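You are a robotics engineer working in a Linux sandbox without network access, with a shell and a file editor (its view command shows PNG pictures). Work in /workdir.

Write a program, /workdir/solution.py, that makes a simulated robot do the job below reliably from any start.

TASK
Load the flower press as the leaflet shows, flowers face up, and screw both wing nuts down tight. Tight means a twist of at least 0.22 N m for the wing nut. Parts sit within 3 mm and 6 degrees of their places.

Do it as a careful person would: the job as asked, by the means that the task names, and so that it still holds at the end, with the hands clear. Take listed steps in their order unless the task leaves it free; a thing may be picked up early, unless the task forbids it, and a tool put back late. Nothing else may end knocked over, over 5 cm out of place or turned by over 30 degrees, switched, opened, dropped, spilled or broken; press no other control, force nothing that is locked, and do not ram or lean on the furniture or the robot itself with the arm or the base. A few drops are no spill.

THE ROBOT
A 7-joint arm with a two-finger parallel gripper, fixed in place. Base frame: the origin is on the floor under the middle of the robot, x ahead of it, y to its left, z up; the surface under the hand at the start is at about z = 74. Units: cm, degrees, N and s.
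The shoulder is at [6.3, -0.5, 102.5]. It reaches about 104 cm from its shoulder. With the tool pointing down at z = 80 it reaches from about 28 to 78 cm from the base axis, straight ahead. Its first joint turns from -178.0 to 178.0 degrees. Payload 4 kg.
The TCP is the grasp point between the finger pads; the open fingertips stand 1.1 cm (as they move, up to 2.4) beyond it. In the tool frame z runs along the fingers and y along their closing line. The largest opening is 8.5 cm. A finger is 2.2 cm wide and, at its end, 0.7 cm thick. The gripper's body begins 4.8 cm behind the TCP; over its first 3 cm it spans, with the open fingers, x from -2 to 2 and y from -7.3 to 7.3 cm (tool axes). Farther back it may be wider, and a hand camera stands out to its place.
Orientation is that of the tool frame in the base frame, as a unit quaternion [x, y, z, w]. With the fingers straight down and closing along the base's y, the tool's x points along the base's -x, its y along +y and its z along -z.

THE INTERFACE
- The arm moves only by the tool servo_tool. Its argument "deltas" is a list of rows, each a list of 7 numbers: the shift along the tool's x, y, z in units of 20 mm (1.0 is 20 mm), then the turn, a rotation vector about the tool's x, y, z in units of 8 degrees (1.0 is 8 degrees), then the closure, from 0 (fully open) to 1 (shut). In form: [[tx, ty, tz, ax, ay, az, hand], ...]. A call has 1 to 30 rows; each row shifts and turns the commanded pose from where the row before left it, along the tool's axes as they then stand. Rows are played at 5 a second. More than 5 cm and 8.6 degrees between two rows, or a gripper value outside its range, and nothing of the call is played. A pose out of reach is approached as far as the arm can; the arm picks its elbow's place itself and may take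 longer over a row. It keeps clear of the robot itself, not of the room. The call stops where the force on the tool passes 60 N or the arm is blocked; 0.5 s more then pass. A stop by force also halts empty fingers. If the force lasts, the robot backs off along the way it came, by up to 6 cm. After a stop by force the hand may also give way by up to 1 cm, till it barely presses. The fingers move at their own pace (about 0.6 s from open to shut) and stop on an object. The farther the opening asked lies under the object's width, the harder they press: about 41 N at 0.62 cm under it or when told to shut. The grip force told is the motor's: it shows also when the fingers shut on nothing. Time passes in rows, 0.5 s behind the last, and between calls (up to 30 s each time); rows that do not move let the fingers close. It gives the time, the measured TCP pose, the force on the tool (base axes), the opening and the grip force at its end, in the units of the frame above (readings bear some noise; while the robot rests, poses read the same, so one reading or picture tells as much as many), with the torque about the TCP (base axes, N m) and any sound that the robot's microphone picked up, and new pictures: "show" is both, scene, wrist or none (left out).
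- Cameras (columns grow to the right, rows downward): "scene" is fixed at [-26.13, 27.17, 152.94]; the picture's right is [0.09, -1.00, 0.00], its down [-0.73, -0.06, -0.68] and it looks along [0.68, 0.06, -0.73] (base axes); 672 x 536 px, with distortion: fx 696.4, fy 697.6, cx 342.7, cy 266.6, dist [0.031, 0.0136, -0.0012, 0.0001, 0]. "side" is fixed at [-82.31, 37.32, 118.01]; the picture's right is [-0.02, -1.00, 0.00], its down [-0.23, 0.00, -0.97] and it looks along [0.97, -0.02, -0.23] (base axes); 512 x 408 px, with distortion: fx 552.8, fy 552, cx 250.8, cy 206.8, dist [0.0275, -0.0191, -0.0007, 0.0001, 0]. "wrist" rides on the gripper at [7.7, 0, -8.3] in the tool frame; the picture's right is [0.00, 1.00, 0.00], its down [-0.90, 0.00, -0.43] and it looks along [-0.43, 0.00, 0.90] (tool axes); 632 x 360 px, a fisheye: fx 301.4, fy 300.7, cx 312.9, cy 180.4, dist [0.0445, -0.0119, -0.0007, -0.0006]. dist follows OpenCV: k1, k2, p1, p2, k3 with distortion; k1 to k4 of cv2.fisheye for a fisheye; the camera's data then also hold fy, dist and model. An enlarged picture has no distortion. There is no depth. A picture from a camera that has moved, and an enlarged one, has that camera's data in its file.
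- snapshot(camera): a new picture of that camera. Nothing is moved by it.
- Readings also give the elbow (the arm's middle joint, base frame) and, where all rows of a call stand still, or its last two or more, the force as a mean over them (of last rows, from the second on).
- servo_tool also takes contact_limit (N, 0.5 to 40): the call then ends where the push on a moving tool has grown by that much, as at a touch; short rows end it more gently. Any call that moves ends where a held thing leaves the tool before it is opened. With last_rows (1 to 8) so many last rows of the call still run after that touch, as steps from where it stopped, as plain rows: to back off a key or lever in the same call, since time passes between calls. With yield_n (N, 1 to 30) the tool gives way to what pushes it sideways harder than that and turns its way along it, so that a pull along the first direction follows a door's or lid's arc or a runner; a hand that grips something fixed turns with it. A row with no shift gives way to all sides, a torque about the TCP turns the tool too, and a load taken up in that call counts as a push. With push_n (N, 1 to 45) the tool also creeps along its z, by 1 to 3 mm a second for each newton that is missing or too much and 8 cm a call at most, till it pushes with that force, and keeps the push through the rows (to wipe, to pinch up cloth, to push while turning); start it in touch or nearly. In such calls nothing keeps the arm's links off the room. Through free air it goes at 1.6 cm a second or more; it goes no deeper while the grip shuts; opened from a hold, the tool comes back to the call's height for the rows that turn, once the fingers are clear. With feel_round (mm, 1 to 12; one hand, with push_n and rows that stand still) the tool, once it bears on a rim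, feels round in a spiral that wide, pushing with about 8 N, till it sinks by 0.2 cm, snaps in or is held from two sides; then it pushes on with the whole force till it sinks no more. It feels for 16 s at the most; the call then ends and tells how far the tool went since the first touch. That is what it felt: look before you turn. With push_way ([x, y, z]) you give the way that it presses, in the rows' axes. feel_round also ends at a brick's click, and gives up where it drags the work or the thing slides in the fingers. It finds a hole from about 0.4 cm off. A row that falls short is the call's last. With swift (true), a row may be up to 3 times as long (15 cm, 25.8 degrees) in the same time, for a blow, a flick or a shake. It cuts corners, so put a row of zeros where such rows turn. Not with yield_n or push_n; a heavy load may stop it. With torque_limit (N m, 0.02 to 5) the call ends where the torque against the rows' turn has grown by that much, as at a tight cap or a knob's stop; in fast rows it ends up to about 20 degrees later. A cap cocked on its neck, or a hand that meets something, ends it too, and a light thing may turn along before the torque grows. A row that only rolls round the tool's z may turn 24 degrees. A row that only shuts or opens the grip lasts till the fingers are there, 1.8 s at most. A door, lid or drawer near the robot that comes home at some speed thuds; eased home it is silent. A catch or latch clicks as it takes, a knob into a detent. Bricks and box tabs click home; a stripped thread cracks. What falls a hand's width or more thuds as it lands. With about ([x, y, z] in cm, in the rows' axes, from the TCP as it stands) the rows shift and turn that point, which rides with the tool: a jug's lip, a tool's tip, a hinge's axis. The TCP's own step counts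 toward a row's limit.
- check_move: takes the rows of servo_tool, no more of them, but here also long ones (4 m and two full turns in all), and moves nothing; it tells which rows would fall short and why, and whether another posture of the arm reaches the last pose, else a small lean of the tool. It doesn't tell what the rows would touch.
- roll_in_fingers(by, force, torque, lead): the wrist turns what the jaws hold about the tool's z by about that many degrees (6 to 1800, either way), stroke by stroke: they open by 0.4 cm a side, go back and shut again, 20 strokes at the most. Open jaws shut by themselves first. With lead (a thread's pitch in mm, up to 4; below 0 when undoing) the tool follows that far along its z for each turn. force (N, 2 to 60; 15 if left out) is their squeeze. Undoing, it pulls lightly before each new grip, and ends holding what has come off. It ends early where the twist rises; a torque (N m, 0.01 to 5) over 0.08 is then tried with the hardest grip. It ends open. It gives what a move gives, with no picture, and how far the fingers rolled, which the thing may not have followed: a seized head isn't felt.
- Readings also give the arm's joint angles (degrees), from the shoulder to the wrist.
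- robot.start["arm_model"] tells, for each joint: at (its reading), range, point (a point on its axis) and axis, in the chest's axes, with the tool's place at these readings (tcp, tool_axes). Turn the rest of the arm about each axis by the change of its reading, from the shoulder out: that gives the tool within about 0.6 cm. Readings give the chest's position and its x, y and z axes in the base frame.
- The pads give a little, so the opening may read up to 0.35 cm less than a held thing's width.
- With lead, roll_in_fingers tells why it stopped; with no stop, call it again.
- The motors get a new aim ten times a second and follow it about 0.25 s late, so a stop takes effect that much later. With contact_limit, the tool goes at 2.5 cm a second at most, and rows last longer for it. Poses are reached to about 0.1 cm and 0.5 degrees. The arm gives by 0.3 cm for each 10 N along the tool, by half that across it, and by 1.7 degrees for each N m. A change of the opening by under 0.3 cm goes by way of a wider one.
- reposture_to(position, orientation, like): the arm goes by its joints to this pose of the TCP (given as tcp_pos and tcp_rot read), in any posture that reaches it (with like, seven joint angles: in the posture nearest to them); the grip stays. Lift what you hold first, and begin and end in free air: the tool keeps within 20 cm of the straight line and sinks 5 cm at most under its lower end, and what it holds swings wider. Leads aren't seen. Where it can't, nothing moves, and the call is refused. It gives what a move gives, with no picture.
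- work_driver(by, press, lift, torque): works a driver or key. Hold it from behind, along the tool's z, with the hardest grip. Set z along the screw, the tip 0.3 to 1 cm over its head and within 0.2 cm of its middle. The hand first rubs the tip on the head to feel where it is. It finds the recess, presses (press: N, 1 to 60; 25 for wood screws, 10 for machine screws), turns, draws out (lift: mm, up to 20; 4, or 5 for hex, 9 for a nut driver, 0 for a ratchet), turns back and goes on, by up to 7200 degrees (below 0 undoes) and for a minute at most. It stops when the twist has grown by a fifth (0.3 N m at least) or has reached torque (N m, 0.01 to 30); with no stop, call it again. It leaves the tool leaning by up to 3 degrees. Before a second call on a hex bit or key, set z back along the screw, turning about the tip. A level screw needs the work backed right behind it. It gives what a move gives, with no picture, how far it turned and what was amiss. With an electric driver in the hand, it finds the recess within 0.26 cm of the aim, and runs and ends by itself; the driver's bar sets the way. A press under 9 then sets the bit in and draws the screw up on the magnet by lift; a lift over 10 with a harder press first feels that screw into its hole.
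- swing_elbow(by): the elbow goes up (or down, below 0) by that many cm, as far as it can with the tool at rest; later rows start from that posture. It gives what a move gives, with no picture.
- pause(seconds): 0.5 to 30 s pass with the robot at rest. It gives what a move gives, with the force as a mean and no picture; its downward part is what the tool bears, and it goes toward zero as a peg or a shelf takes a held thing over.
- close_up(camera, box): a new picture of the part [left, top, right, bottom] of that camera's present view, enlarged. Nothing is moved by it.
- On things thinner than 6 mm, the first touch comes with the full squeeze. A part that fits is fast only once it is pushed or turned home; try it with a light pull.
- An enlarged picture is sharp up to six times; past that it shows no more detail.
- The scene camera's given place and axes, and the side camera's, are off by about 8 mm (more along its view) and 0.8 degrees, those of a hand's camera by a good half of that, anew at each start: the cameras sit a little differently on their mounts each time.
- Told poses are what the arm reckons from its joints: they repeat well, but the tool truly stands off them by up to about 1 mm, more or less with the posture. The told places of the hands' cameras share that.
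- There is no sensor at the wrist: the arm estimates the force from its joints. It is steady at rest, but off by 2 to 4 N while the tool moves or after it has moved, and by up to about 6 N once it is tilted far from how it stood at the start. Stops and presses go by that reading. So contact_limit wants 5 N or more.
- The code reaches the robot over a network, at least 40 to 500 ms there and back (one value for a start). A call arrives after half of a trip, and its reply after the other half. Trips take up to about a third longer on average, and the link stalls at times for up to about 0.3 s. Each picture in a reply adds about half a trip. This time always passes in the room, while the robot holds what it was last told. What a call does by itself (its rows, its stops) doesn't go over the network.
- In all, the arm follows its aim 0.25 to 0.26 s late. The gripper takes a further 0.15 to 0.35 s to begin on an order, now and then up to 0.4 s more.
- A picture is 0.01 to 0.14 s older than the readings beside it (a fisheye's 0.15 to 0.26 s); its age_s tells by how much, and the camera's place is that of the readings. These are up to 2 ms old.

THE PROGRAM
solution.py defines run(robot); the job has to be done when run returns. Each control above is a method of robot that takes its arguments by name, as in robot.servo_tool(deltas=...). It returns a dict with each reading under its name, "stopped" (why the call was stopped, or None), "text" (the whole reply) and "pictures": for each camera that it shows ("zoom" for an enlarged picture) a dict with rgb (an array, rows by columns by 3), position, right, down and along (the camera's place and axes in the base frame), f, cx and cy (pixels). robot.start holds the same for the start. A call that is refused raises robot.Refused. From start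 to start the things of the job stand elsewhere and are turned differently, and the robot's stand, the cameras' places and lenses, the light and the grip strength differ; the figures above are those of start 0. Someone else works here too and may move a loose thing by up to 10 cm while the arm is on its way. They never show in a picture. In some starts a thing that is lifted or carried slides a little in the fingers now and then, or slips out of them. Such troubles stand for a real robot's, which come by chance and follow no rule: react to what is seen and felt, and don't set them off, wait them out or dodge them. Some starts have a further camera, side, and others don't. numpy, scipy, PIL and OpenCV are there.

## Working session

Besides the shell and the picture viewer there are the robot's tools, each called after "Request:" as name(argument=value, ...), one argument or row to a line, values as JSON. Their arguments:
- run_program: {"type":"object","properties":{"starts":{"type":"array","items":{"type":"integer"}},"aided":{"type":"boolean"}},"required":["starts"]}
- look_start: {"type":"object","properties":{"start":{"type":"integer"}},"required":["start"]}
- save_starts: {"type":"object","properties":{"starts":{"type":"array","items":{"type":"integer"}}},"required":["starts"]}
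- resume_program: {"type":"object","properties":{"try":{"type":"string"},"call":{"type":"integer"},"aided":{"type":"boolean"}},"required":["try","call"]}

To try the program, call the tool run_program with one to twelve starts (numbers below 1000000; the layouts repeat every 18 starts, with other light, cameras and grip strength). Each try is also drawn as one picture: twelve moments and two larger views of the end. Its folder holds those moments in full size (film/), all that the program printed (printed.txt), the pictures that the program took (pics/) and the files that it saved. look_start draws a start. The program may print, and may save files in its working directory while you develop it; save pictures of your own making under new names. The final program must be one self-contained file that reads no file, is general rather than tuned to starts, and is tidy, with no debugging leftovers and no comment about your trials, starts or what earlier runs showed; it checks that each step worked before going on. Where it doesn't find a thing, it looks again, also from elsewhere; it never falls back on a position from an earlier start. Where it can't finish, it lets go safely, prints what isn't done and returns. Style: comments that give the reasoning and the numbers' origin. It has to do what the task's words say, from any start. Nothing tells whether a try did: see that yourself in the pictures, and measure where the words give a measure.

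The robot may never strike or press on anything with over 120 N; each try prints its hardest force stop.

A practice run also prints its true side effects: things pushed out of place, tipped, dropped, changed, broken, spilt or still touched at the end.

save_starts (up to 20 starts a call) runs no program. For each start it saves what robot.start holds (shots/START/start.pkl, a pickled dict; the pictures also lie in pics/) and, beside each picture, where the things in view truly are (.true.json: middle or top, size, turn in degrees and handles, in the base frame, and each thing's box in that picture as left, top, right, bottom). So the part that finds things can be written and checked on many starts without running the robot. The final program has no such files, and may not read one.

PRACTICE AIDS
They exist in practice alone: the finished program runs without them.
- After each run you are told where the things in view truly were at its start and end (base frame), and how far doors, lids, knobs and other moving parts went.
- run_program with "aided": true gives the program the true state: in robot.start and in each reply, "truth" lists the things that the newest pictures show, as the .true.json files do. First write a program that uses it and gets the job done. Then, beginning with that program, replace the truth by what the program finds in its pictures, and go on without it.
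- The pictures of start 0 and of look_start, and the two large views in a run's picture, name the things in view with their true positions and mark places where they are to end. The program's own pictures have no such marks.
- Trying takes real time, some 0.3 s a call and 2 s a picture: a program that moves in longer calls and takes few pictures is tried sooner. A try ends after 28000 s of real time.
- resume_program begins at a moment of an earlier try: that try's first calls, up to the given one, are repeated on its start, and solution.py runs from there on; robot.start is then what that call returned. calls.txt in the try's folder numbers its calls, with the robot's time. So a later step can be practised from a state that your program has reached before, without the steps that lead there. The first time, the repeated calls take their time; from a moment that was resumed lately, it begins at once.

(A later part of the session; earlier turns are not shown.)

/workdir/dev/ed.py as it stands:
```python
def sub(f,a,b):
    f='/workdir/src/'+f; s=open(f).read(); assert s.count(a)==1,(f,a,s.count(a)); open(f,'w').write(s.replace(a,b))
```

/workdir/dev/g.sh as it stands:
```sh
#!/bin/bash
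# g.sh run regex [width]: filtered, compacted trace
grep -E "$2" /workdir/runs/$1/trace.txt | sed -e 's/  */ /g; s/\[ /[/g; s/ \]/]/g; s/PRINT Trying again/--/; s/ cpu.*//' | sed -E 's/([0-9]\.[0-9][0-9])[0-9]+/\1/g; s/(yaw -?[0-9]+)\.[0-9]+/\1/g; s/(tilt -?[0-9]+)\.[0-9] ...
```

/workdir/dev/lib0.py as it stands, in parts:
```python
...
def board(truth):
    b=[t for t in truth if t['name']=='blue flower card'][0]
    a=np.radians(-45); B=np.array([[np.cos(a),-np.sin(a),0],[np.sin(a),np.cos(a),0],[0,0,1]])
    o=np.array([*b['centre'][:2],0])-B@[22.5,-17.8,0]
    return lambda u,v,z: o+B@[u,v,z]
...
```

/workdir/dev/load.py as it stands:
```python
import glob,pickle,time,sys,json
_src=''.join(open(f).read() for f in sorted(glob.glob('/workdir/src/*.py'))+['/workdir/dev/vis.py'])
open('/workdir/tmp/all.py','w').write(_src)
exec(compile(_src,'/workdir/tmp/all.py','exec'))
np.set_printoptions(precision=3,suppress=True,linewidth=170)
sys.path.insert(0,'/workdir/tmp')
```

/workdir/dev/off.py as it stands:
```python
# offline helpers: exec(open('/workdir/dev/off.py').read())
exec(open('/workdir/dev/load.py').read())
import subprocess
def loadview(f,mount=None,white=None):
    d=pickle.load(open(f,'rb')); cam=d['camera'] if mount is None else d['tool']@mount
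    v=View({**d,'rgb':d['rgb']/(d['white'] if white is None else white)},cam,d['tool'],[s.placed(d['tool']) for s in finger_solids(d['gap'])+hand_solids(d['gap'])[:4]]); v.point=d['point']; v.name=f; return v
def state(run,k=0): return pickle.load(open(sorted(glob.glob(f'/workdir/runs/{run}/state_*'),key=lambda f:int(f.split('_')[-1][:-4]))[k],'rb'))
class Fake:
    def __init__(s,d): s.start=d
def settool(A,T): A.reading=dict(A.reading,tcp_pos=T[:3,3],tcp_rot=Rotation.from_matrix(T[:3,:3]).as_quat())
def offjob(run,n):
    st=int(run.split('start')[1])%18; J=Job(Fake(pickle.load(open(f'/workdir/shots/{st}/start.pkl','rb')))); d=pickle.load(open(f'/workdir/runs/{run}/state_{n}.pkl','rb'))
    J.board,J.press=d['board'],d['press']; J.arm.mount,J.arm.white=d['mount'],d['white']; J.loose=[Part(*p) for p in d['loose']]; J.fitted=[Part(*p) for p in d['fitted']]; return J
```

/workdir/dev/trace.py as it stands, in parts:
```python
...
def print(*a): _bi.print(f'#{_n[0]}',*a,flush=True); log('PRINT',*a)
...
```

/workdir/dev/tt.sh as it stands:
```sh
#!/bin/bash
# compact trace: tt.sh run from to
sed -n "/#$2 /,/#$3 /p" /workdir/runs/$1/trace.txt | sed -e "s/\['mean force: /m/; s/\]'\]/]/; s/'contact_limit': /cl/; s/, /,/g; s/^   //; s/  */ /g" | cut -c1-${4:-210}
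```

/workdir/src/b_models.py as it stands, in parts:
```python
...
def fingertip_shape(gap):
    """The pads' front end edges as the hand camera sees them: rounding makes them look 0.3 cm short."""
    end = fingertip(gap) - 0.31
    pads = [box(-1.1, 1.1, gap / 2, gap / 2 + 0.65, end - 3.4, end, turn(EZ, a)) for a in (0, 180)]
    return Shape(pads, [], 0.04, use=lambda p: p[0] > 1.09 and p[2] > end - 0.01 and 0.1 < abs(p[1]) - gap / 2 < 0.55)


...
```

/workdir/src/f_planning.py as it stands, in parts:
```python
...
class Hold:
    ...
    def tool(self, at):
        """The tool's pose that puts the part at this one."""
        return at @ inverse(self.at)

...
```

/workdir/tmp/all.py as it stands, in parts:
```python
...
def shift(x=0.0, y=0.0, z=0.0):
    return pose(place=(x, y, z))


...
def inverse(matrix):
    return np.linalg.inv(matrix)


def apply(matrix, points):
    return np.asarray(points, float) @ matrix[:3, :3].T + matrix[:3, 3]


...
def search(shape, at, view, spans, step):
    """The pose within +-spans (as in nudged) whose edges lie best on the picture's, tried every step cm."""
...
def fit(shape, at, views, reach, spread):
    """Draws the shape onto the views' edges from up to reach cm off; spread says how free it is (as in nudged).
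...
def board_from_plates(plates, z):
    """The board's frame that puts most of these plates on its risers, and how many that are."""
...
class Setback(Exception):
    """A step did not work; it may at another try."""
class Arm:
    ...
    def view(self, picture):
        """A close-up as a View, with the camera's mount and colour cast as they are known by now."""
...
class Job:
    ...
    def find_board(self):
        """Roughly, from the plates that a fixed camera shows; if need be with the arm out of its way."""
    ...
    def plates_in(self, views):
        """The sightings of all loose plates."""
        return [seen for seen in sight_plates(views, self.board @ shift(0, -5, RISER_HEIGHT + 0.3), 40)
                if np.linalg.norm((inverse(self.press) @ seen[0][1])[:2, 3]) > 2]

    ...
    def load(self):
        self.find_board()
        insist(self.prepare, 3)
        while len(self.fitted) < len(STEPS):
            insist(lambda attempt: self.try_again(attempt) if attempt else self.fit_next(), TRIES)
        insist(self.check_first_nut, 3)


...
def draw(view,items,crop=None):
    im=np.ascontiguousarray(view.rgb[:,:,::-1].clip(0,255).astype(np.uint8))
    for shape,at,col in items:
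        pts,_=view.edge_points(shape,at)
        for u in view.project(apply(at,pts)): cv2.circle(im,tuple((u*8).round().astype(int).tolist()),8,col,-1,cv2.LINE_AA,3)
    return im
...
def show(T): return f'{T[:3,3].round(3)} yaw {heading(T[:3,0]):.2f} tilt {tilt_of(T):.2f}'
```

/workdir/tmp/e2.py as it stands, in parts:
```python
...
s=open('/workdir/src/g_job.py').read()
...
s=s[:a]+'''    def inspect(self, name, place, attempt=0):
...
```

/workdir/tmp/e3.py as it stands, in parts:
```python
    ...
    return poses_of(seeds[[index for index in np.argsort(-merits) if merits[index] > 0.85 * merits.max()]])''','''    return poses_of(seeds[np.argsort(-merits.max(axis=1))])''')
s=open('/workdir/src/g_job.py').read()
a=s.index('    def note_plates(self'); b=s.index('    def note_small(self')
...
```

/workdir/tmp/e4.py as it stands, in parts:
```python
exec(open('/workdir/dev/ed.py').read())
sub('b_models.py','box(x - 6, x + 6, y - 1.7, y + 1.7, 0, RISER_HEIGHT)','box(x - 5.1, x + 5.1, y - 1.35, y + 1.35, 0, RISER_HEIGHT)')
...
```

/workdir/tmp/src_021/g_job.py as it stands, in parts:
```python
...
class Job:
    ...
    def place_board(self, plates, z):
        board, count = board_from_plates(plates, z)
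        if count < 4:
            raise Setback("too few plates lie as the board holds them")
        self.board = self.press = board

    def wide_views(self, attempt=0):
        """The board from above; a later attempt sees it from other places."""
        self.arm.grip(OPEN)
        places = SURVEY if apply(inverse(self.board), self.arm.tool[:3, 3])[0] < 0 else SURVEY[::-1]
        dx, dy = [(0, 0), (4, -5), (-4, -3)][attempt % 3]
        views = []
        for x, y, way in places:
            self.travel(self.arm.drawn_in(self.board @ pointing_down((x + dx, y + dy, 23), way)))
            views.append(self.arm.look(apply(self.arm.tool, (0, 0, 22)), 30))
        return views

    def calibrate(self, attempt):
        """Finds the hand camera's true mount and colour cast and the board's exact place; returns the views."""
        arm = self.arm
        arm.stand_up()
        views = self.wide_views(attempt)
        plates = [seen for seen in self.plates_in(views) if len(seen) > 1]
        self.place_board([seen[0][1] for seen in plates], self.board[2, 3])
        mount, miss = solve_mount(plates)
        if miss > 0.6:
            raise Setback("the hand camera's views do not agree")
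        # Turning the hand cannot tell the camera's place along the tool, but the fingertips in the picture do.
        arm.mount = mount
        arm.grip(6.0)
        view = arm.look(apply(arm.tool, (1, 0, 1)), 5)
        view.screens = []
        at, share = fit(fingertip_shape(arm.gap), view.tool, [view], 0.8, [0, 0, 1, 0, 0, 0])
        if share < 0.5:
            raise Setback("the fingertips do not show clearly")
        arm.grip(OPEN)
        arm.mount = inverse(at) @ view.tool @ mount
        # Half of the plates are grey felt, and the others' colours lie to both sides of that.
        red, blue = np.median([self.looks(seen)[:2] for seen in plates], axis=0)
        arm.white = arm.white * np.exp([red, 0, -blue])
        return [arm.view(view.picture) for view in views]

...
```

Request:
run_program(
  starts=[7,8,9,12],
  aided=true,
)

```text
start 7: the program crashed; ended at 126 s after 47 calls; force stops 0; side effects: none; picture: runs/022_start7/film.png
truly, at the start (base frame, cm): felt pad middle [24.9, 39.0, 76.2], turned -45.0 degrees; yellow flower card middle [62.4, 12.9, 76.1], turned -45.0 degrees; felt pad middle [30.5, 44.7, 76.2], turned -45.0 degrees; blue flower card middle [56.7, 7.2, 76.1], turned -45.0 degrees; felt pad middle [36.2, 50.3, 76.2], turned -45.0 degrees; pink flower card middle [68.0, 18.5, 76.1], turned -45.0 degrees; felt pad middle [41.9, 56.0, 76.2], turned -45.0 degrees; press lid middle [73.7, 24.2, 76.5], turned -45.0 degrees; rubber buffer middle [43.6, 36.3, 75.6], turned -9.0 degrees; washer middle [44.7, 31.0, 76.2], turned 135.0 degrees; rubber buffer middle [46.7, 15.8, 75.6], turned -81.0 degrees; washer middle [48.6, 27.0, 76.2], turned 135.0 degrees; wing nut middle [57.1, 24.3, 76.1], turned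 -115.0 degrees; wing nut middle [48.1, 8.5, 74.9], turned 149.0 degrees; press base middle [53.4, 35.7, 78.5], turned -45.0 degrees; press board middle [56.9, 39.2, 75.1], turned -45.0 degrees
truly, at the end (base frame, cm): felt pad middle [24.9, 39.0, 76.2], turned -45.0 degrees; yellow flower card middle [62.4, 12.9, 76.1], turned -45.0 degrees; felt pad middle [30.5, 44.7, 76.2], turned -45.0 degrees; blue flower card middle [56.7, 7.2, 76.1], turned -45.0 degrees; felt pad middle [36.2, 50.3, 76.2], turned -45.0 degrees; pink flower card middle [68.0, 18.5, 76.1], turned -45.0 degrees; felt pad middle [41.9, 56.0, 76.2], turned -45.0 degrees; press lid middle [73.7, 24.2, 76.5], turned -45.0 degrees; rubber buffer middle [43.6, 36.3, 75.6], turned -9.0 degrees; washer middle [44.7, 31.0, 76.2], turned 135.0 degrees; rubber buffer middle [46.7, 15.8, 75.6], turned -81.0 degrees; washer middle [48.6, 27.0, 76.2], turned 135.0 degrees; wing nut middle [57.1, 24.3, 76.1], turned -115.0 degrees; wing nut middle [48.1, 8.5, 74.9], turned 149.0 degrees; press base middle [53.4, 35.7, 78.5], turned -45.0 degrees; press board middle [56.9, 39.2, 75.1], turned -45.0 degrees
#17 Trying again: the fingertips do not show clearly.
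#32 Trying again: too few plates lie as the board holds them.
#47 end cpu 67
Traceback (most recent call last):
  File "solution.py", line 1887, in run
    try: _run(_trace(robot))
         ~~~~^^^^^^^^^^^^^^^
  File "solution.py", line 1936, in _run
    job=Job(robot); job.find_board(); insist(job.prepare,3)
                                      ~~~~~~^^^^^^^^^^^^^^^
  File "solution.py", line 1781, in insist
    return step(attempt)
  File "solution.py", line 1332, in prepare
    views = self.calibrate(attempt)
  File "solution.py", line 1865, in g
    try: return f(self,*a,**k)
                ~^^^^^^^^^^^^^
  File "solution.py", line 1232, in calibrate
    self.place_board([seen[0][1] for seen in plates], self.board[2, 3])
    ~~~~~~~~~~~~~~~~^^^^^^^^^^^^^^^^^^^^^^^^^^^^^^^^^^^^^^^^^^^^^^^^^^^
  File "solution.py", line 1212, in place_board
    raise Setback("too few plates lie as the board holds them")
<run_path>.Setback: too few plates lie as the board holds them

start 8: the program ran to its end; ended at 1972 s after 1092 calls; force stops 0; side effects: none; picture: runs/022_start8/film.png
truly, at the start (base frame, cm): felt pad middle [17.8, 39.0, 76.2], turned -45.0 degrees; yellow flower card middle [55.3, 12.9, 76.1], turned -45.0 degrees; felt pad middle [23.5, 44.7, 76.2], turned -45.0 degrees; blue flower card middle [49.6, 7.2, 76.1], turned -45.0 degrees; felt pad middle [29.1, 50.3, 76.2], turned -45.0 degrees; pink flower card middle [61.0, 18.5, 76.1], turned -45.0 degrees; felt pad middle [34.8, 56.0, 76.2], turned -45.0 degrees; press lid middle [66.6, 24.2, 76.5], turned -45.0 degrees; rubber buffer middle [36.0, 25.7, 75.6], turned 16.0 degrees; washer middle [37.6, 31.0, 76.2], turned 135.0 degrees; rubber buffer middle [48.4, 45.0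, 75.6], turned 128.0 degrees; washer middle [41.6, 27.0, 76.2], turned 135.0 degrees; wing nut middle [49.3, 22.6, 76.1], turned 77.0 degrees; wing nut middle [54.0, 26.5, 76.1], turned 11.0 degrees; press base middle [46.3, 35.7, 78.5], turned -45.0 degrees; press board middle [49.9, 39.2, 75.1], turned -45.0 degrees
truly, at the end (base frame, cm): felt pad middle [46.5, 35.8, 78.8], turned -45.0 degrees; yellow flower card middle [46.3, 35.7, 77.1], turned -45.0 degrees; felt pad middle [46.3, 35.7, 78.1], turned -45.0 degrees; blue flower card middle [46.3, 35.7, 77.8], turned -45.0 degrees; felt pad middle [46.4, 35.8, 76.8], turned -45.0 degrees; pink flower card middle [46.5, 35.8, 78.5], turned -45.0 degrees; felt pad middle [46.4, 35.8, 77.5], turned -45.0 degrees; press lid middle [46.4, 35.7, 79.5], turned -45.0 degrees; rubber buffer middle [42.2, 40.0, 80.4], turned 67.0 degrees; washer middle [42.2, 40.0, 80.9], turned -62.0 degrees; rubber buffer middle [50.6, 31.5, 80.4], turned 138.0 degrees; washer middle [41.0, 26.8, 76.0], turned 123.0 degrees; wing nut middle [43.0, 20.0, 76.1], turned 88.0 degrees; wing nut middle [54.0, 26.5, 76.1], turned 11.0 degrees; press base middle [46.4, 35.7, 78.5], turned -45.0 degrees; press board middle [49.9, 39.2, 75.1], turned -45.0 degrees
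#235 Trying again: the buffer has slipped from the fingers.
#307 Trying again: the arm stopped short (None).
#362 Trying again: the washer has slipped from the fingers.
#429 Trying again: the fingers did not close on the washer.
#493 Trying again: the fingers did not close on the washer.
#564 Trying again: the washer has slipped from the fingers.
#628 Trying again: the fingers did not close on the washer.
#691 Trying again: the fingers did not close on the washer.
#782 Trying again: no washer is in sight.
#830 Trying again: no washer is in sight.
#878 Trying again: no washer is in sight.
#935 Trying again: no washer is in sight.
#983 Trying again: no washer is in sight.
#1035 Trying again: the washer is no longer where it was.
#1091 STOPPED no washer is in sight 11
#1092 end cpu 261

start 9: the program ran to its end; ended at 1278 s after 547 calls; force stops 0; side effects: none; picture: runs/022_start9/film.png
truly, at the start (base frame, cm): felt pad middle [17.8, 53.2, 76.2], turned -45.0 degrees; yellow flower card middle [55.3, 27.0, 76.1], turned -45.0 degrees; felt pad middle [23.5, 58.8, 76.2], turned -45.0 degrees; blue flower card middle [49.6, 21.4, 76.1], turned -45.0 degrees; felt pad middle [29.1, 64.5, 76.2], turned -45.0 degrees; pink flower card middle [61.0, 32.7, 76.1], turned -45.0 degrees; felt pad middle [34.8, 70.1, 76.2], turned -45.0 degrees; press lid middle [66.6, 38.3, 76.5], turned -45.0 degrees; rubber buffer middle [58.7, 49.6, 75.6], turned 128.0 degrees; washer middle [37.6, 45.1, 76.2], turned 135.0 degrees; rubber buffer middle [26.7, 45.0, 75.6], turned -173.0 degrees; washer middle [41.6, 41.2, 76.2], turned 135.0 degrees; wing nut middle [45.0, 61.7, 76.1], turned -26.0 degrees; wing nut middle [41.2, 35.5, 76.1], turned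 169.0 degrees; press base middle [46.3, 49.9, 78.5], turned -45.0 degrees; press board middle [49.9, 53.4, 75.1], turned -45.0 degrees
truly, at the end (base frame, cm): felt pad middle [46.3, 49.8, 78.8], turned -44.0 degrees; yellow flower card middle [46.3, 49.8, 77.1], turned -45.0 degrees; felt pad middle [46.3, 49.7, 78.1], turned -45.0 degrees; blue flower card middle [46.4, 49.8, 77.8], turned -44.0 degrees; felt pad middle [46.3, 49.8, 76.8], turned -45.0 degrees; pink flower card middle [46.3, 49.8, 78.5], turned -44.0 degrees; felt pad middle [46.3, 49.8, 77.5], turned -44.0 degrees; press lid middle [46.3, 49.8, 79.5], turned -45.0 degrees; rubber buffer middle [51.2, 51.1, 75.6], turned -71.0 degrees; washer middle [37.6, 45.1, 76.2], turned 135.0 degrees; rubber buffer middle [42.1, 54.0, 80.4], turned 178.0 degrees; washer middle [41.6, 41.2, 76.2], turned 135.0 degrees; wing nut middle [45.0, 61.7, 76.1], turned -26.0 degrees; wing nut middle [41.2, 35.5, 76.1], turned 169.0 degrees; press base middle [46.3, 49.8, 78.5], turned -45.0 degrees; press board middle [49.9, 53.4, 75.1], turned -45.0 degrees
#224 Trying again: the arm stopped short (None).
#282 Trying again: there was no room to take the buffer.
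#311 Trying again: there was no room to take the buffer.
#336 Trying again: there was no room to take the buffer.
#388 Trying again: there was no room to take the buffer.
#441 Trying again: no buffer is in sight.
#485 Trying again: no buffer is in sight.
#546 STOPPED there was no room to take the buffer 9
#547 end cpu 151

start 12: the program ran to its end; ended at 1428 s after 713 calls; force stops 0; side effects: none; picture: runs/022_start12/film.png
truly, at the start (base frame, cm): felt pad middle [14.3, 42.6, 76.2], turned -45.0 degrees; yellow flower card middle [51.8, 16.4, 76.1], turned -45.0 degrees; felt pad middle [19.9, 48.2, 76.2], turned -45.0 degrees; blue flower card middle [46.1, 10.7, 76.1], turned -45.0 degrees; felt pad middle [25.6, 53.9, 76.2], turned -45.0 degrees; pink flower card middle [57.4, 22.1, 76.1], turned -45.0 degrees; felt pad middle [31.3, 59.5, 76.2], turned -45.0 degrees; press lid middle [63.1, 27.7, 76.5], turned -45.0 degrees; rubber buffer middle [33.0, 69.1, 75.6], turned 77.0 degrees; washer middle [34.1, 34.5, 76.2], turned 135.0 degrees; rubber buffer middle [70.2, 32.5, 75.6], turned -132.0 degrees; washer middle [38.0, 30.5, 76.2], turned 135.0 degrees; wing nut middle [49.7, 41.4, 76.1], turned 173.0 degrees; wing nut middle [28.9, 23.4, 76.1], turned -15.0 degrees; press base middle [42.8, 39.2, 78.5], turned -45.0 degrees; press board middle [46.3, 42.8, 75.1], turned -45.0 degrees
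truly, at the end (base frame, cm): felt pad middle [42.8, 39.4, 78.8], turned -45.0 degrees; yellow flower card middle [42.7, 39.3, 77.1], turned -45.0 degrees; felt pad middle [42.8, 39.3, 78.1], turned -45.0 degrees; blue flower card middle [42.8, 39.3, 77.8], turned -45.0 degrees; felt pad middle [42.7, 39.4, 76.8], turned -45.0 degrees; pink flower card middle [42.8, 39.3, 78.5], turned -45.0 degrees; felt pad middle [42.8, 39.3, 77.5], turned -45.0 degrees; press lid middle [42.8, 39.3, 79.5], turned -45.0 degrees; rubber buffer middle [38.6, 43.5, 80.5], turned 18.0 degrees; washer middle [39.0, 41.9, 80.1], turned -57.0 degrees; rubber buffer middle [46.9, 35.1, 80.4], turned 110.0 degrees; washer middle [42.5, 39.2, 80.1], turned 102.0 degrees; wing nut middle [49.7, 41.4, 76.1], turned 173.0 degrees; wing nut middle [28.9, 23.4, 76.1], turned -15.0 degrees; press base middle [42.8, 39.3, 78.5], turned -45.0 degrees; press board middle [46.3, 42.8, 75.1], turned -45.0 degrees
#233 Trying again: the buffer has slipped from the fingers.
#301 Trying again: the arm stopped short (None).
#341 Trying again: the buffer has slipped from the fingers.
#393 Trying again: the washer has slipped from the fingers.
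#463 Trying again: the washer does not lie on its seat.
#523 Trying again: the washer is no longer where it was.
#613 Trying again: the washer has slipped from the fingers.
#692 Trying again: the washer does not lie on its seat.
#703 Trying again: the arm stopped short (None).
#713 STOPPED the arm stopped short (None) 10
#713 end cpu 175
```

```bash
cd /workdir; dev/g.sh 022_start7 '^(MOUNT|FIT|PRINT|!!|>>)' 200; grep -E '#1[5-8] ' runs/022_start7/trace.txt | cut -c1-200; cat > dev/vm.py <<'EOF'
# vm.py run cols width n... : montage of saved views -> tmp/m.png
import sys,pickle,cv2,numpy as np
run,c,w=sys.argv[1],int(sys.argv[2]),int(sys.argv[3]); ims=[]
for n in sys.argv[4:]:
    im=pickle.load(open(f'/workdir/runs/{run}/views/{int(n):04d}.pkl','rb'))['rgb'][:,:,::-1]; im=cv2.resize(im,(w,w),interpolation=cv2.INTER_AREA); cv2.putText(im,n,(4,14),0,.5,(0,255,255)); ims.append(im)
ims+=[ims[0]*0]*(-len(ims)%c); cv2.imwrite('/workdir/tmp/m.png',np.vstack([np.hstack(ims[i:i+c]) for i in range(0,len(ims),c)]))
EOF
python3 dev/vm.py 022_start7 3 400 3 9 17 20 26 30; cp runs/022_start7/fits/001* tmp/m2.jpg
```

```text
>> find_board
>> calibrate 0
MOUNT [3, 2, 4, 4, 3, 4, 3, 2] [7.31 0.13 -8.3] [-0.45 -0.04 -0.00] 0.09
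FIT 1 calibrate other share 0.33 at [-0.00 -6.69 22.70] yaw 89 tilt 179 moved [-0.00 0.00 -0.39] [0. -0. -0.]
!! calibrate: the fingertips do not show clearly
--: the fingertips do not show clearly.
>> calibrate 1
!! calibrate: too few plates lie as the board holds them
--: too few plates lie as the board holds them.
>> calibrate 2
!! calibrate: too few plates lie as the board holds them
PRINT end
   #15 look r=30
   #16 t50.1 _play n=1  p[48.7, 30.9, 98.33] F[1.3, 0.4, -1.2] T[-0.09, 0.22, -0.01] gap 6.01 0.1 j[27, 75, -15, 75, 20]  ['mean force: [1.2, 0.49, -0.69]']
   #17 look r=5
   #18 t51.5 _play n=1  p[48.7, 30.9, 98.33] F[0.9, 0.3, -1.2] T[-0.07, 0.14, -0.02] gap 8.51 0.0 j[27, 75, -15, 75, 20]  ['mean force: [1.09, 0.58, -1.21]']
```

View /workdir/tmp/m.png

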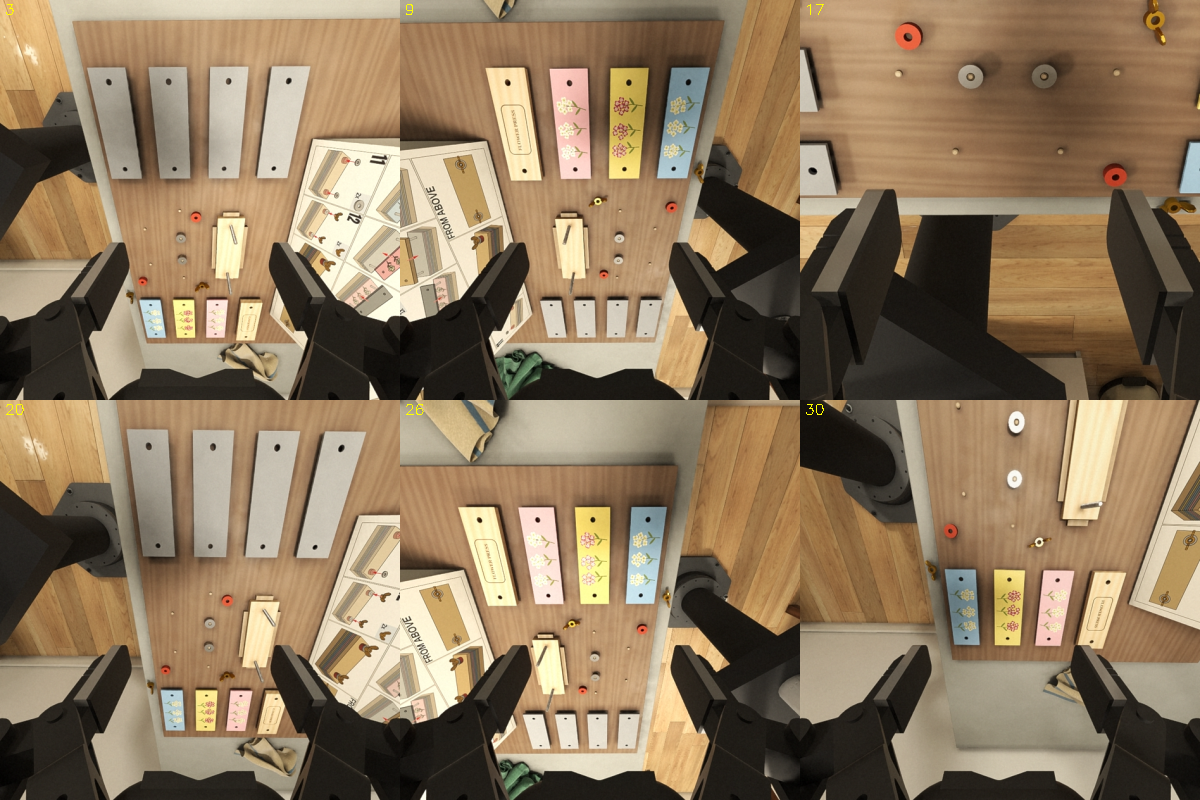

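```bash
cd /workdir; grep -h "calibrate other" runs/0{15,17,18,19,21,22}_*/trace.txt | sed -e 's/  */ /g' | cut -d' ' -f5-6,15-22 | tr '\n' ';'; echo; grep look runs/022_start7/trace.txt | tr -d '\n'; echo; cat > tmp/o7.py <<'EOF'
exec(open('/workdir/dev/off.py').read())
J=Job(Fake(pickle.load(open('/workdir/shots/7/start.pkl','rb')))); J.find_board(); print(show(J.board))
for ns in ((3,5,7,9,11,13,15),(20,22,24,26,28,30,32),(35,37,39,41,43,45,47)):
    V=[loadview(f'runs/022_start7/views/{n:04d}.pkl') for n in ns]
    P=J.plates_in(V); print([(len(s),apply(inverse(J.board),s[0][1][:3,3]).round(1).tolist()) for s in P])
    print(board_from_plates([s[0][1] for s in P if len(s)>1],75.2)[1])
v=loadview('runs/022_start7/views/0017.pkl'); v.screens=[]
for dz in np.arange(-.8,.81,.2):
    at,q=fit(fingertip_shape(6.01),v.tool@shift(z=dz),[v],.2,[0,0,1,0,0,0]); print(round(dz,1),(inverse(v.tool)@at)[2,3].round(2),round(q,2),end='; ')
im=draw(v,[(fingertip_shape(6.01),v.tool,(0,255,0))]); cv2.imwrite('tmp/m.png',cv2.resize(im[230:380],None,fx=2,fy=2))
EOF
python3 tmp/o7.py
```

```text
share 1.00 179.75 moved [ 0.002 -0. 0.463] [-0. 0.;share 1.00 moved [ 0.001 -0. 0.317] [-0. 0. 0.];share 1.00 moved [ 0.001 0.001 -0.249] [-0. 0. 0.];share 0.96 moved [ 0.001 -0.003 0.536] [-0. 0. -0.];share 1.00 moved [-0.001 0. 0.44 ] [-0. -0. -0.];share 1.00 moved [-0.002 0.001 0.699] [0. 0. 0.];share 1.00 moved [ 0.001 -0. 0.349] [ 0. -0.;share 0.92 moved [0.001 0.002 0.543] [-0. 0. -0.];share 1.00 moved [-0.001 -0. 0.443] [ 0. -0. 0.];share 1.00 moved [-0.001 0.002 0.288] [-0. 0. -0.];share 1.00 moved [-0. -0.003 -0.903] [-0. -0. 0.];share 1.00 moved [ 0.001 -0. 0.605] [ 0. -0.;share 1.00 moved [-0. 0.001 0.716] [ 0. -0. 0.];share 1.00 179.93 moved [-0. 0. 0.155] [-0. 0. 0.];share 1.00 moved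 [-0. 0.001 -0.302] [ 0. -0. -0.];share 1.00 179.99 moved [-0. 0. 0.171] [ 0. 0.;share 1.00 moved [0.001 0. 0.618] [ 0. 0. -0.];share 1.00 moved [-0.002 -0. -0.347] [-0. -0. 0.];share 0.33 moved [-0.001 0.001 -0.397] [ 0. -0. -0.];share 1.00 moved [-0. -0. 0.01] [ 0. 0. -0.];share 1.00 179.88 moved [ 0.001 -0.001 0.741] [ 0.;
   #3 look r=30   #5 look r=30   #7 look r=30   #9 look r=30   #11 look r=30   #13 look r=30   #15 look r=30   #17 look r=5   #20 look r=30   #22 look r=30   #24 look r=30   #26 look r=30   #28 look r=30   #30 look r=30   #32 look r=30   #35 look r=30   #37 look r=30   #39 look r=30   #41 look r=30   #43 look r=30   #45 look r=30   #47 look r=30
[53.706 35.73  75.2  ] yaw -45.40 tilt 0.00
[(3, [-23.1, -18.3, 1.9]), (2, [-23.2, 5.7, 1.9]), (4, [-23.1, -10.3, 1.9]), (4, [-23.2, -2.3, 1.9]), (3, [23.1, -17.9, 1.8]), (4, [23.1, -9.9, 1.8]), (3, [23.1, -1.9, 1.8]), (2, [23.0, 6.2, 2.5])]
8
[(1, [-22.5, 5.8, 2.0]), (4, [-22.5, -18.2, 1.9]), (3, [-22.5, -2.2, 1.9]), (3, [-22.5, -10.2, 1.9]), (1, [-22.5, 2.8, 2.0]), (4, [22.5, -18.0, 1.7]), (4, [22.4, -2.0, 1.7]), (4, [22.5, -10.0, 1.8]), (1, [22.4, 6.1, 2.4])]
0
[(4, [22.8, -18.2, 1.6]), (4, [-22.6, -2.2, 1.9]), (4, [-22.8, -10.3, 1.5]), (4, [-22.8, -18.6, 1.3]), (3, [22.7, -2.0, 1.6]), (3, [22.6, -10.0, 1.8]), (1, [22.6, 3.1, 1.7]), (1, [22.4, 6.0, 2.5]), (1, [-2.3, 19.4, 1.1]), (1, [-22.5, 5.7, 2.1])]
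0
-0.8 -0.91 1.0; -0.6 -0.91 1.0; -0.4 -0.48 0.21; -0.2 -0.21 0.21; -0.0 0.14 0.42; 0.2 0.4 0.33; 0.4 0.4 0.33; 0.6 0.4 0.33; 0.8 0.86 0.0; 
```

View /workdir/tmp/m.png

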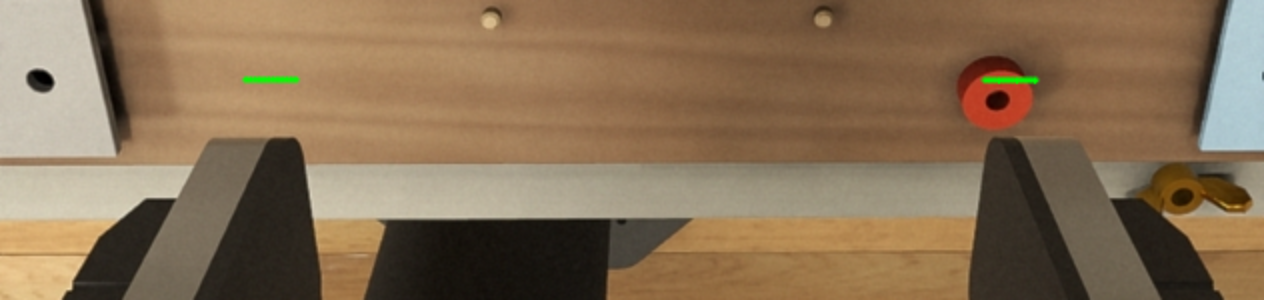

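```bash
cd /workdir; cat > tmp/e5.py <<'EOF'
exec(open('/workdir/dev/ed.py').read())
sub('g_job.py','''        at, share = fit(fingertip_shape(arm.gap), view.tool, [view], 0.8, [0, 0, 1, 0, 0, 0])
        if share < 0.5:
            raise Setback("the fingertips do not show clearly")
''','''        for z in np.arange(-1.6, 1.7, 0.2):  # going out along the plain pads, the first edge is their end
            at, share = fit(fingertip_shape(arm.gap), view.tool @ shift(z=z), [view], 0.2, [0, 0, 1, 0, 0, 0])
            if share > 0.8:
                break
        else:
            raise Setback("the fingertips do not show clearly")
''')
sub('g_job.py','''        plates = [seen for seen in self.plates_in(views) if len(seen) > 1]
        self.place_board([seen[0][1] for seen in plates], self.board[2, 3])
''','''        plates = self.plates_in(views)
        self.place_board([seen[0][1] for seen in plates], self.board[2, 3])
        plates = [seen for seen in plates if len(seen) > 1]
''')
sub('g_job.py','[(0, 0), (4, -5), (-4, -3)]','[(0, 0), (4, -4), (-4, 3)]')
EOF
python3 tmp/e5.py; cat > tmp/o8.py <<'EOF'
exec(open('/workdir/dev/off.py').read())
import re
for tr in sorted(glob.glob('runs/0[12][0-9]_*/trace.txt')):
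    s=open(tr).read(); m=re.search(r'#(\d+) look r=5\nFIT \d+ calibrate other share (\S+) .*moved \[(.*?)\]',s)
    if not m: continue
    v=loadview(tr[:-9]+f'views/{int(m[1]):04d}.pkl'); v.screens=[]; r=[]
    for z in np.arange(-1.6,1.7,.2):
        at,q=fit(fingertip_shape(6.01),v.tool@shift(z=z),[v],.2,[0,0,1,0,0,0])
        if q>.8: r.append(round(float((inverse(v.tool)@at)[2,3]),2))
    print(tr[5:-10],-float(m[3].split()[2]),r[:1],sorted(set(np.round(r,1).tolist())),end=' | ')
EOF
python3 tmp/o8.py; echo; dev/g.sh 022_start8 '^(DROPPED|TRUE|FOUND|GRASP (none|was)|>> (drag|lay_down)|PRINT)' 150 | head -48
```

```text
015_start20 -0.463 [-0.47] [-0.5] | 015_start23 -0.317 [-0.32] [-0.3] | 015_start24 0.249 [0.25] [0.2] | 015_start26 -0.536 [-0.54] [-0.5] | 015_start27 -0.44 [-0.43] [-0.4] | 018_start19 -0.699 [-0.7] [-0.7] | 018_start23 -0.349 [-0.35] [-0.4] | 018_start26 -0.543 [-0.55] [-0.6] | 018_start27 -0.443 [-0.44] [-0.4] | 019_start10 -0.288 [-0.29] [-0.3] | 019_start11 0.903 [0.91] [0.9] | 019_start13 -0.605 [-0.61] [-0.6] | 019_start3 -0.716 [-0.72] [-0.7] | 021_start1 -0.155 [-0.15] [-0.2] | 021_start2 0.302 [0.3] [0.3] | 021_start5 -0.171 [-0.18] [-0.2] | 021_start6 -0.618 [-0.62] [-0.6] | 022_start12 0.347 [0.35] [0.4] | 022_start7 0.397 [-0.91] [-0.9] | 022_start8 -0.01 [-0.01] [-0.0] | 022_start9 -0.741 [-0.75] [-0.8] | 
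DROPPED buffer 7 8 [-5.41 -0.45 8.20] yaw 40 tilt 0
--: the buffer has slipped from the fingers.
TRUE buffer [-0.2 -14.5 0.5] tilt 0
TRUE buffer [-3.4 0.7 5.8] tilt 90
FOUND buffer [-0.2 -14.4 0.4] tilt 0 [243, 255]
FOUND buffer [-3.4 0.9 5.7] tilt 90 [243, 255]
>> lay_down
DROPPED buffer 20 25 [1.81 -13.55 3.27] yaw 27 tilt 8
--: the arm stopped short (None).
TRUE buffer [-5.8 -0.1 5.3] tilt 0
TRUE buffer [1.2 -12.8 0.5] tilt 0
FOUND buffer [1.3 -12.6 0.4] tilt 0 [315, 327]
GRASP washer w 1.91 open 3.01 tool [-2.76 -9.48 3.09] yaw 135 tilt 180 roll -46 in hand [0. 0. 2.15] yaw 90 tilt 180 next 0.0
DROPPED washer 7 8 [-5.49 -0.46 8.21] yaw 40 tilt 0
--: the washer has slipped from the fingers.
TRUE washer [-3.6 -0.4 5.] tilt 180
TRUE washer [2.6 -10.2 0.9] tilt 62
FOUND washer [-3.6 -0.3 4.9] tilt 0 [370, 382]
GRASP washer w 1.91 open 3.01 tool [-3.63 -0.28 7.15] yaw 0 tilt 180 roll 90 in hand [-0. 0. 2.30] yaw -45 tilt 180 next 0.0
--: the fingers did not close on the washer.
TRUE washer [-3.6 -0.3 5.] tilt 180
TRUE washer [2.6 -10.2 0.9] tilt 61
FOUND washer [-3.6 -0.2 5.] tilt 0 [438, 450]
GRASP washer w 1.91 open 3.01 tool [-3.61 -0.21 7.18] yaw 165 tilt 180 roll -75 in hand [0. 0. 2.30] yaw 120 tilt 180 next 0.0
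--: the fingers did not close on the washer.
TRUE buffer [-5.8 -0.1 5.3] tilt 0
TRUE buffer [6. -0.1 5.3] tilt 0
TRUE washer [-3.6 -0.5 5.] tilt 180
TRUE washer [2.6 -10.2 0.9] tilt 61
FOUND washer [-3.7 -0.4 4.9] tilt 0 [501, 513]
TRUE wing nut [8.8 -13.6 1.] tilt 0
TRUE wing nut [12. -1.2 1.] tilt 0
FOUND wing nut [8.8 -13.4 1.] tilt 0 [501, 513]
FOUND wing nut [11.9 -1.1 1.] tilt 0 [501, 513]
GRASP washer w 1.91 open 3.01 tool [-3.65 -0.40 7.14] yaw 150 tilt 180 roll -60 in hand [0. 0. 2.30] yaw 105 tilt 180 next 0.0
--: the washer has slipped from the fingers.
TRUE washer [-3.6 -0.5 5.] tilt 180
TRUE washer [2.6 -10.2 0.9] tilt 61
FOUND washer [-3.6 -0.3 5.] tilt 0 [572, 584]
GRASP washer w 1.91 open 3.01 tool [-3.59 -0.34 7.22] yaw -14 tilt 180 roll 105 in hand [0. 0. 2.30] yaw -60 tilt 180 next 0.0
--: the fingers did not close on the washer.
TRUE washer [-3.6 -0.5 5.] tilt 180
TRUE washer [2.6 -10.2 0.9] tilt 61
FOUND washer [-3.6 -0.4 5.] tilt 0 [636, 648]
GRASP washer w 1.91 open 3.01 tool [-3.59 -0.40 7.19] yaw -179 tilt 180 roll -90 in hand [-0. 0. 2.30] yaw 135 tilt 180 next 0.0
--: the fingers did not close on the washer.
TRUE buffer [-5.9 0. 5.3] tilt 0
TRUE buffer [6. -0.1 5.3] tilt 0
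```

```bash
cd /workdir; dev/tt.sh 022_start8 420 429 170; dev/tt.sh 022_start8 556 564 170; grep -n "the washer has slipped" runs/022_start12/trace.txt | head -3; dev/g.sh 022_start12 '^(DROPPED|TRUE (was|buf)|FOUND (was|buf)|GRASP (none|was)|>> (drag|lay_down)|PRINT)' 120
```

```text
#420 t784.8 _play n=15 p[43.59,38.13,85.23] F[-0.1,0.5,1.5] T[-0.13,0.04,0.03] gap 3.04 0.1 j[-12,84,10,55,-98] m[-0.2,0.46,1.23]
#421 look r=1.9602213286529309
FIT 164 take washer share 1.00 at [-3.712 -0.29 4.841] yaw 45.01 tilt 0.15 moved [-0.059 0.054 -0.007] [0.1 0.1 0. ]
FIT 165 take washer share 1.00 at [-3.711 -0.29 4.842] yaw 45.01 tilt 0.14 moved [-0.059 0.054 -0.146] [ 0.1 0.1 -0. ]
#422 t787.9 _play n=11 {cl7} p[43.48,38.21,82.44] F[0.6,0.5,1.5] T[-0.15,0.14,0.1] gap 3.04 0.1 j[-11,84,10,52,-98] m[0.33,0.74,1.74]
#423 t789.1 _play n=3 p[43.5,38.22,82.4] F[1.0,1.3,3.1] T[-0.19,0.14,0.12] gap 3.07 0.6 j[-11,85,10,52,-98] m[0.77,1.01,3.09]
#424 t790.3 _play n=3 p[43.46,38.17,82.4] F[1.3,2.4,3.4] T[-0.18,0.08,0.09] gap 3.07 0.8 j[-11,85,10,52,-98] m[1.29,2.0,3.5]
#425 t791.5 _play n=3 p[43.43,38.18,82.4] F[0.4,1.2,5.6] T[-0.16,0.07,0.08] gap 3.07 0.3 j[-11,85,10,52,-98] m[0.66,1.37,5.76]
#426 t792.7 _play n=3 p[43.43,38.17,82.4] F[0.7,1.0,5.8] T[-0.12,0.09,0.06] gap 3.07 0.6 j[-11,85,10,52,-98] m[0.7,1.1,5.6]
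#427 t794.0 _play n=3 p[43.43,38.17,82.4] F[-0.6,0.7,6.8] T[-0.05,0.16,0.1] gap 3.07 0.4 j[-11,85,10,52,-98] m[-0.31,0.79,6.84]
#428 t795.2 _play n=3 p[43.47,38.2,82.39] F[-1.9,-0.8,9.2] T[-0.13,0.09,0.0] gap 3.07 0.9 j[-11,85,10,52,-98] m[-1.72,-0.69,9.04]
#429 t796.6 _play n=1 p[43.56,38.21,82.65] F[-2.0,-0.9,10.6] T[-0.18,-0.08,-0.02] gap 1.2 2.3 j[-11,85,10,52,-98] m[-1.93,-0.39,9.81]
#556 t1025.0 _play n=7 p[49.84,23.97,84.23] F[0.7,0.0,1.0] T[-0.02,0.01,0.03] gap 8.53 0.0 j[-18,91,15,51,-56] m[0.55,0.29,0.58]
#557 look r=3.5
FIT 216 small_pose wing nut share 0.91 at [11.916 -1.147 0.001] yaw 56.29 tilt 0.36 moved [-0.036 0.011 -0.138] [0.3 1.7 0.8]
FIT 217 small_pose wing nut share 0.90 at [11.916 -1.147 0.001] yaw -123.70 tilt 0.35 moved [ 0.005 0.048 -0.14 ] [-1.9 1.5 0.5]
FIT 218 small_pose wing nut share 0.90 at [11.916 -1.147 0.002] yaw -123.70 tilt 0.38 moved [-0.057 0.002 -0.12 ] [ 0.6 -4.4 1.2]
FIT 219 small_pose wing nut share 0.90 at [11.916 -1.147 0. ] yaw 56.28 tilt 0.35 moved [-0.008 0.012 -0.061] [ 0.3 0.2 -0.7]
FIT 220 small_pose wing nut share 0.90 at [11.916 -1.147 0.001] yaw 56.29 tilt 0.36 moved [ 0.045 0.03 -0.084] [ 0.6 -3.4 -0.5]
FIT 221 small_pose wing nut share 0.90 at [11.916 -1.147 0. ] yaw 56.28 tilt 0.35 moved [-0.008 0.012 -0.061] [ 0.3 0.2 -0.7]
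FIT 222 small_pose wing nut share 0.86 at [11.928 -1.135 0.061] yaw -123.68 tilt 0.13 moved [0.016 0. 0.061] [0.3 0.1 0. ]
FIT 223 small_pose wing nut share 0.93 at [11.936 -1.146 0.059] yaw -123.69 tilt 0.62 moved [ 0.014 -0.013 0.059] [-0.3 0.2 0. ]
FOUND wing nut [ 8.8 -13.4 1. ] tilt 0 [501,513]
FOUND wing nut [11.9 -1.1 1. ] tilt 0 [501,513]
>> fit_next cpu 151
>> take cpu 151
GRASP washer w 1.91 open 3.01 tool [-3.655 -0.409 7.146] yaw 150.01 tilt 180.00 roll -60 in hand [0. 0. 2.309] yaw 105.00 tilt 180.00 next 0.0
#558 t1029.0 _play n=1 p[49.84,23.97,84.23] F[1.1,-0.5,0.8] T[0.02,0.08,-0.01] gap 2.99 0.1 j[-18,91,15,51,-56] m[0.98,-0.6,0.86]
#559 t1034.0 _play n=21 p[43.43,38.1,85.29] F[0.8,-0.1,1.0] T[-0.02,0.09,-0.06] gap 2.99 0.1 j[-47,83,39,64,30] m[0.6,-0.26,0.86]
#560 look r=1.9602213286529309
FIT 224 take washer share 1.00 at [-3.611 -0.337 4.886] yaw 45.01 tilt 0.14 moved [0.082 0.02 0.049] [ 0.1 -0. 0. ]
FIT 225 take washer share 1.00 at [-3.611 -0.337 4.886] yaw 45.01 tilt 0.14 moved [ 0.012 -0.05 -0.091] [ 0.1 -0. 0. ]
#561 t1037.1 _play n=11 {cl7} p[43.53,38.09,82.48] F[0.9,0.6,1.5] T[-0.04,0.08,-0.07] gap 2.99 0.3 j[-46,84,41,61,29] m[0.7,0.48,1.9]
#562 t1038.4 _play n=3 p[43.54,38.1,82.41] F[1.6,0.7,1.7] T[-0.01,0.2,-0.03] gap 2.99 0.0 j[-47,84,42,61,28] m[1.67,0.61,1.46]
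#563 t1039.8 _play n=1 p[43.57,38.07,82.62] F[1.3,-1.3,3.7] T[0.14,0.24,-0.05] gap 1.48 4.8 j[-47,84,42,61,28] m[1.82,0.05,1.93]
#564 t1041.0 _play n=5 p[43.47,38.08,83.49] F[-0.8,-0.2,-0.1] T[0.01,-0.15,0.06] gap 1.77 0.0 j[-48,84,41,62,29] stopped in row 3: the held thing left the tool; the comma
700:!! thread_on: the washer has slipped from the fingers
701:!! fit_next: the washer has slipped from the fingers
702:PRINT Trying again: the washer has slipped from the fingers.
DROPPED buffer 19 19 [-5.01 -0.14 8.17] yaw 40 tilt 0
--: the buffer has slipped from the fingers.
TRUE buffer [-2.7 -0.4 5.4] tilt 180
TRUE buffer [24.3 14.7 0.6] tilt 0
FOUND buffer [24.2 14.6 0.4] tilt 6 [241, 253]
FOUND buffer [-2.8 -0.6 5.2] tilt 0 [241, 253]
DROPPED buffer 3 21 [23.48 12.34 15.00] yaw 86 tilt 0
--: the arm stopped short (None).
TRUE buffer [-5.9 0.2 5.4] tilt 180
TRUE buffer [25.3 10. 0.6] tilt 180
FOUND buffer [25.2 9.9 0.5] tilt 0 [308, 320]
--: the buffer has slipped from the fingers.
TRUE buffer [-5.9 0.2 5.4] tilt 180
TRUE buffer [25.3 10. 0.6] tilt 180
FOUND buffer [25.2 9.8 0.4] tilt 0 [349, 361]
GRASP washer w 1.91 open 3.01 tool [-2.76 -9.56 3.13] yaw 59 tilt 180 roll 36 in hand [0. 0. 2.15] yaw 15 tilt 180 next 
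DROPPED washer 8 9 [-6.46 -0.80 8.23] yaw 39 tilt 0
--: the washer has slipped from the fingers.
TRUE washer [-6.6 -0.4 5.9] tilt 56
TRUE washer [2.9 -9.5 1.2] tilt 0
FOUND washer [2.8 -9.5 1.1] tilt 0 [401, 413]
GRASP washer w 1.91 open 3.01 tool [2.84 -9.53 3.14] yaw 119 tilt 180 roll -31 in hand [0. 0. 2.15] yaw 75 tilt 180 next
--: the washer does not lie on its seat.
TRUE washer [-6.8 -0.6 5.7] tilt 39
TRUE washer [-5.9 0.2 6.3] tilt 22
FOUND washer [-6.9 -0.6 5.4] tilt 22 [471, 483]
GRASP washer w 1.91 open 3.01 tool [-7.68 -1.14 7.49] yaw 10 tilt 169 roll 90 in hand [0.81 0. 2.20] yaw -61 tilt 160 ne
--: the washer is no longer where it was.
TRUE buffer [-5.9 0.2 5.4] tilt 180
TRUE buffer [5.9 0.1 5.4] tilt 180
TRUE washer [-6.8 -0.6 5.7] tilt 39
TRUE washer [-5.9 0.2 6.3] tilt 22
FOUND washer [-6.8 -0.6 5.5] tilt 39 [531, 543]
GRASP washer w 1.91 open 3.01 tool [-7.92 -1.34 7.34] yaw 79 tilt 152 roll 23 in hand [0.73 0. 2.20] yaw 132 tilt 157 ne
--: the washer has slipped from the fingers.
TRUE washer [-5.3 -0.1 6.7] tilt 90
TRUE washer [-5.4 0.3 6.7] tilt 90
FOUND washer [-5.9 0.1 5.9] tilt 13 [621, 633]
GRASP washer w 1.91 open 3.01 tool [-5.88 0.08 7.99] yaw 167 tilt 180 roll -69 in hand [-0.02 0. 2.20] yaw -90 tilt 167 
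--: the washer does not lie on its seat.
--: the arm stopped short (None).
PRINT STOPPED the arm stopped short (None) 10
PRINT end
```

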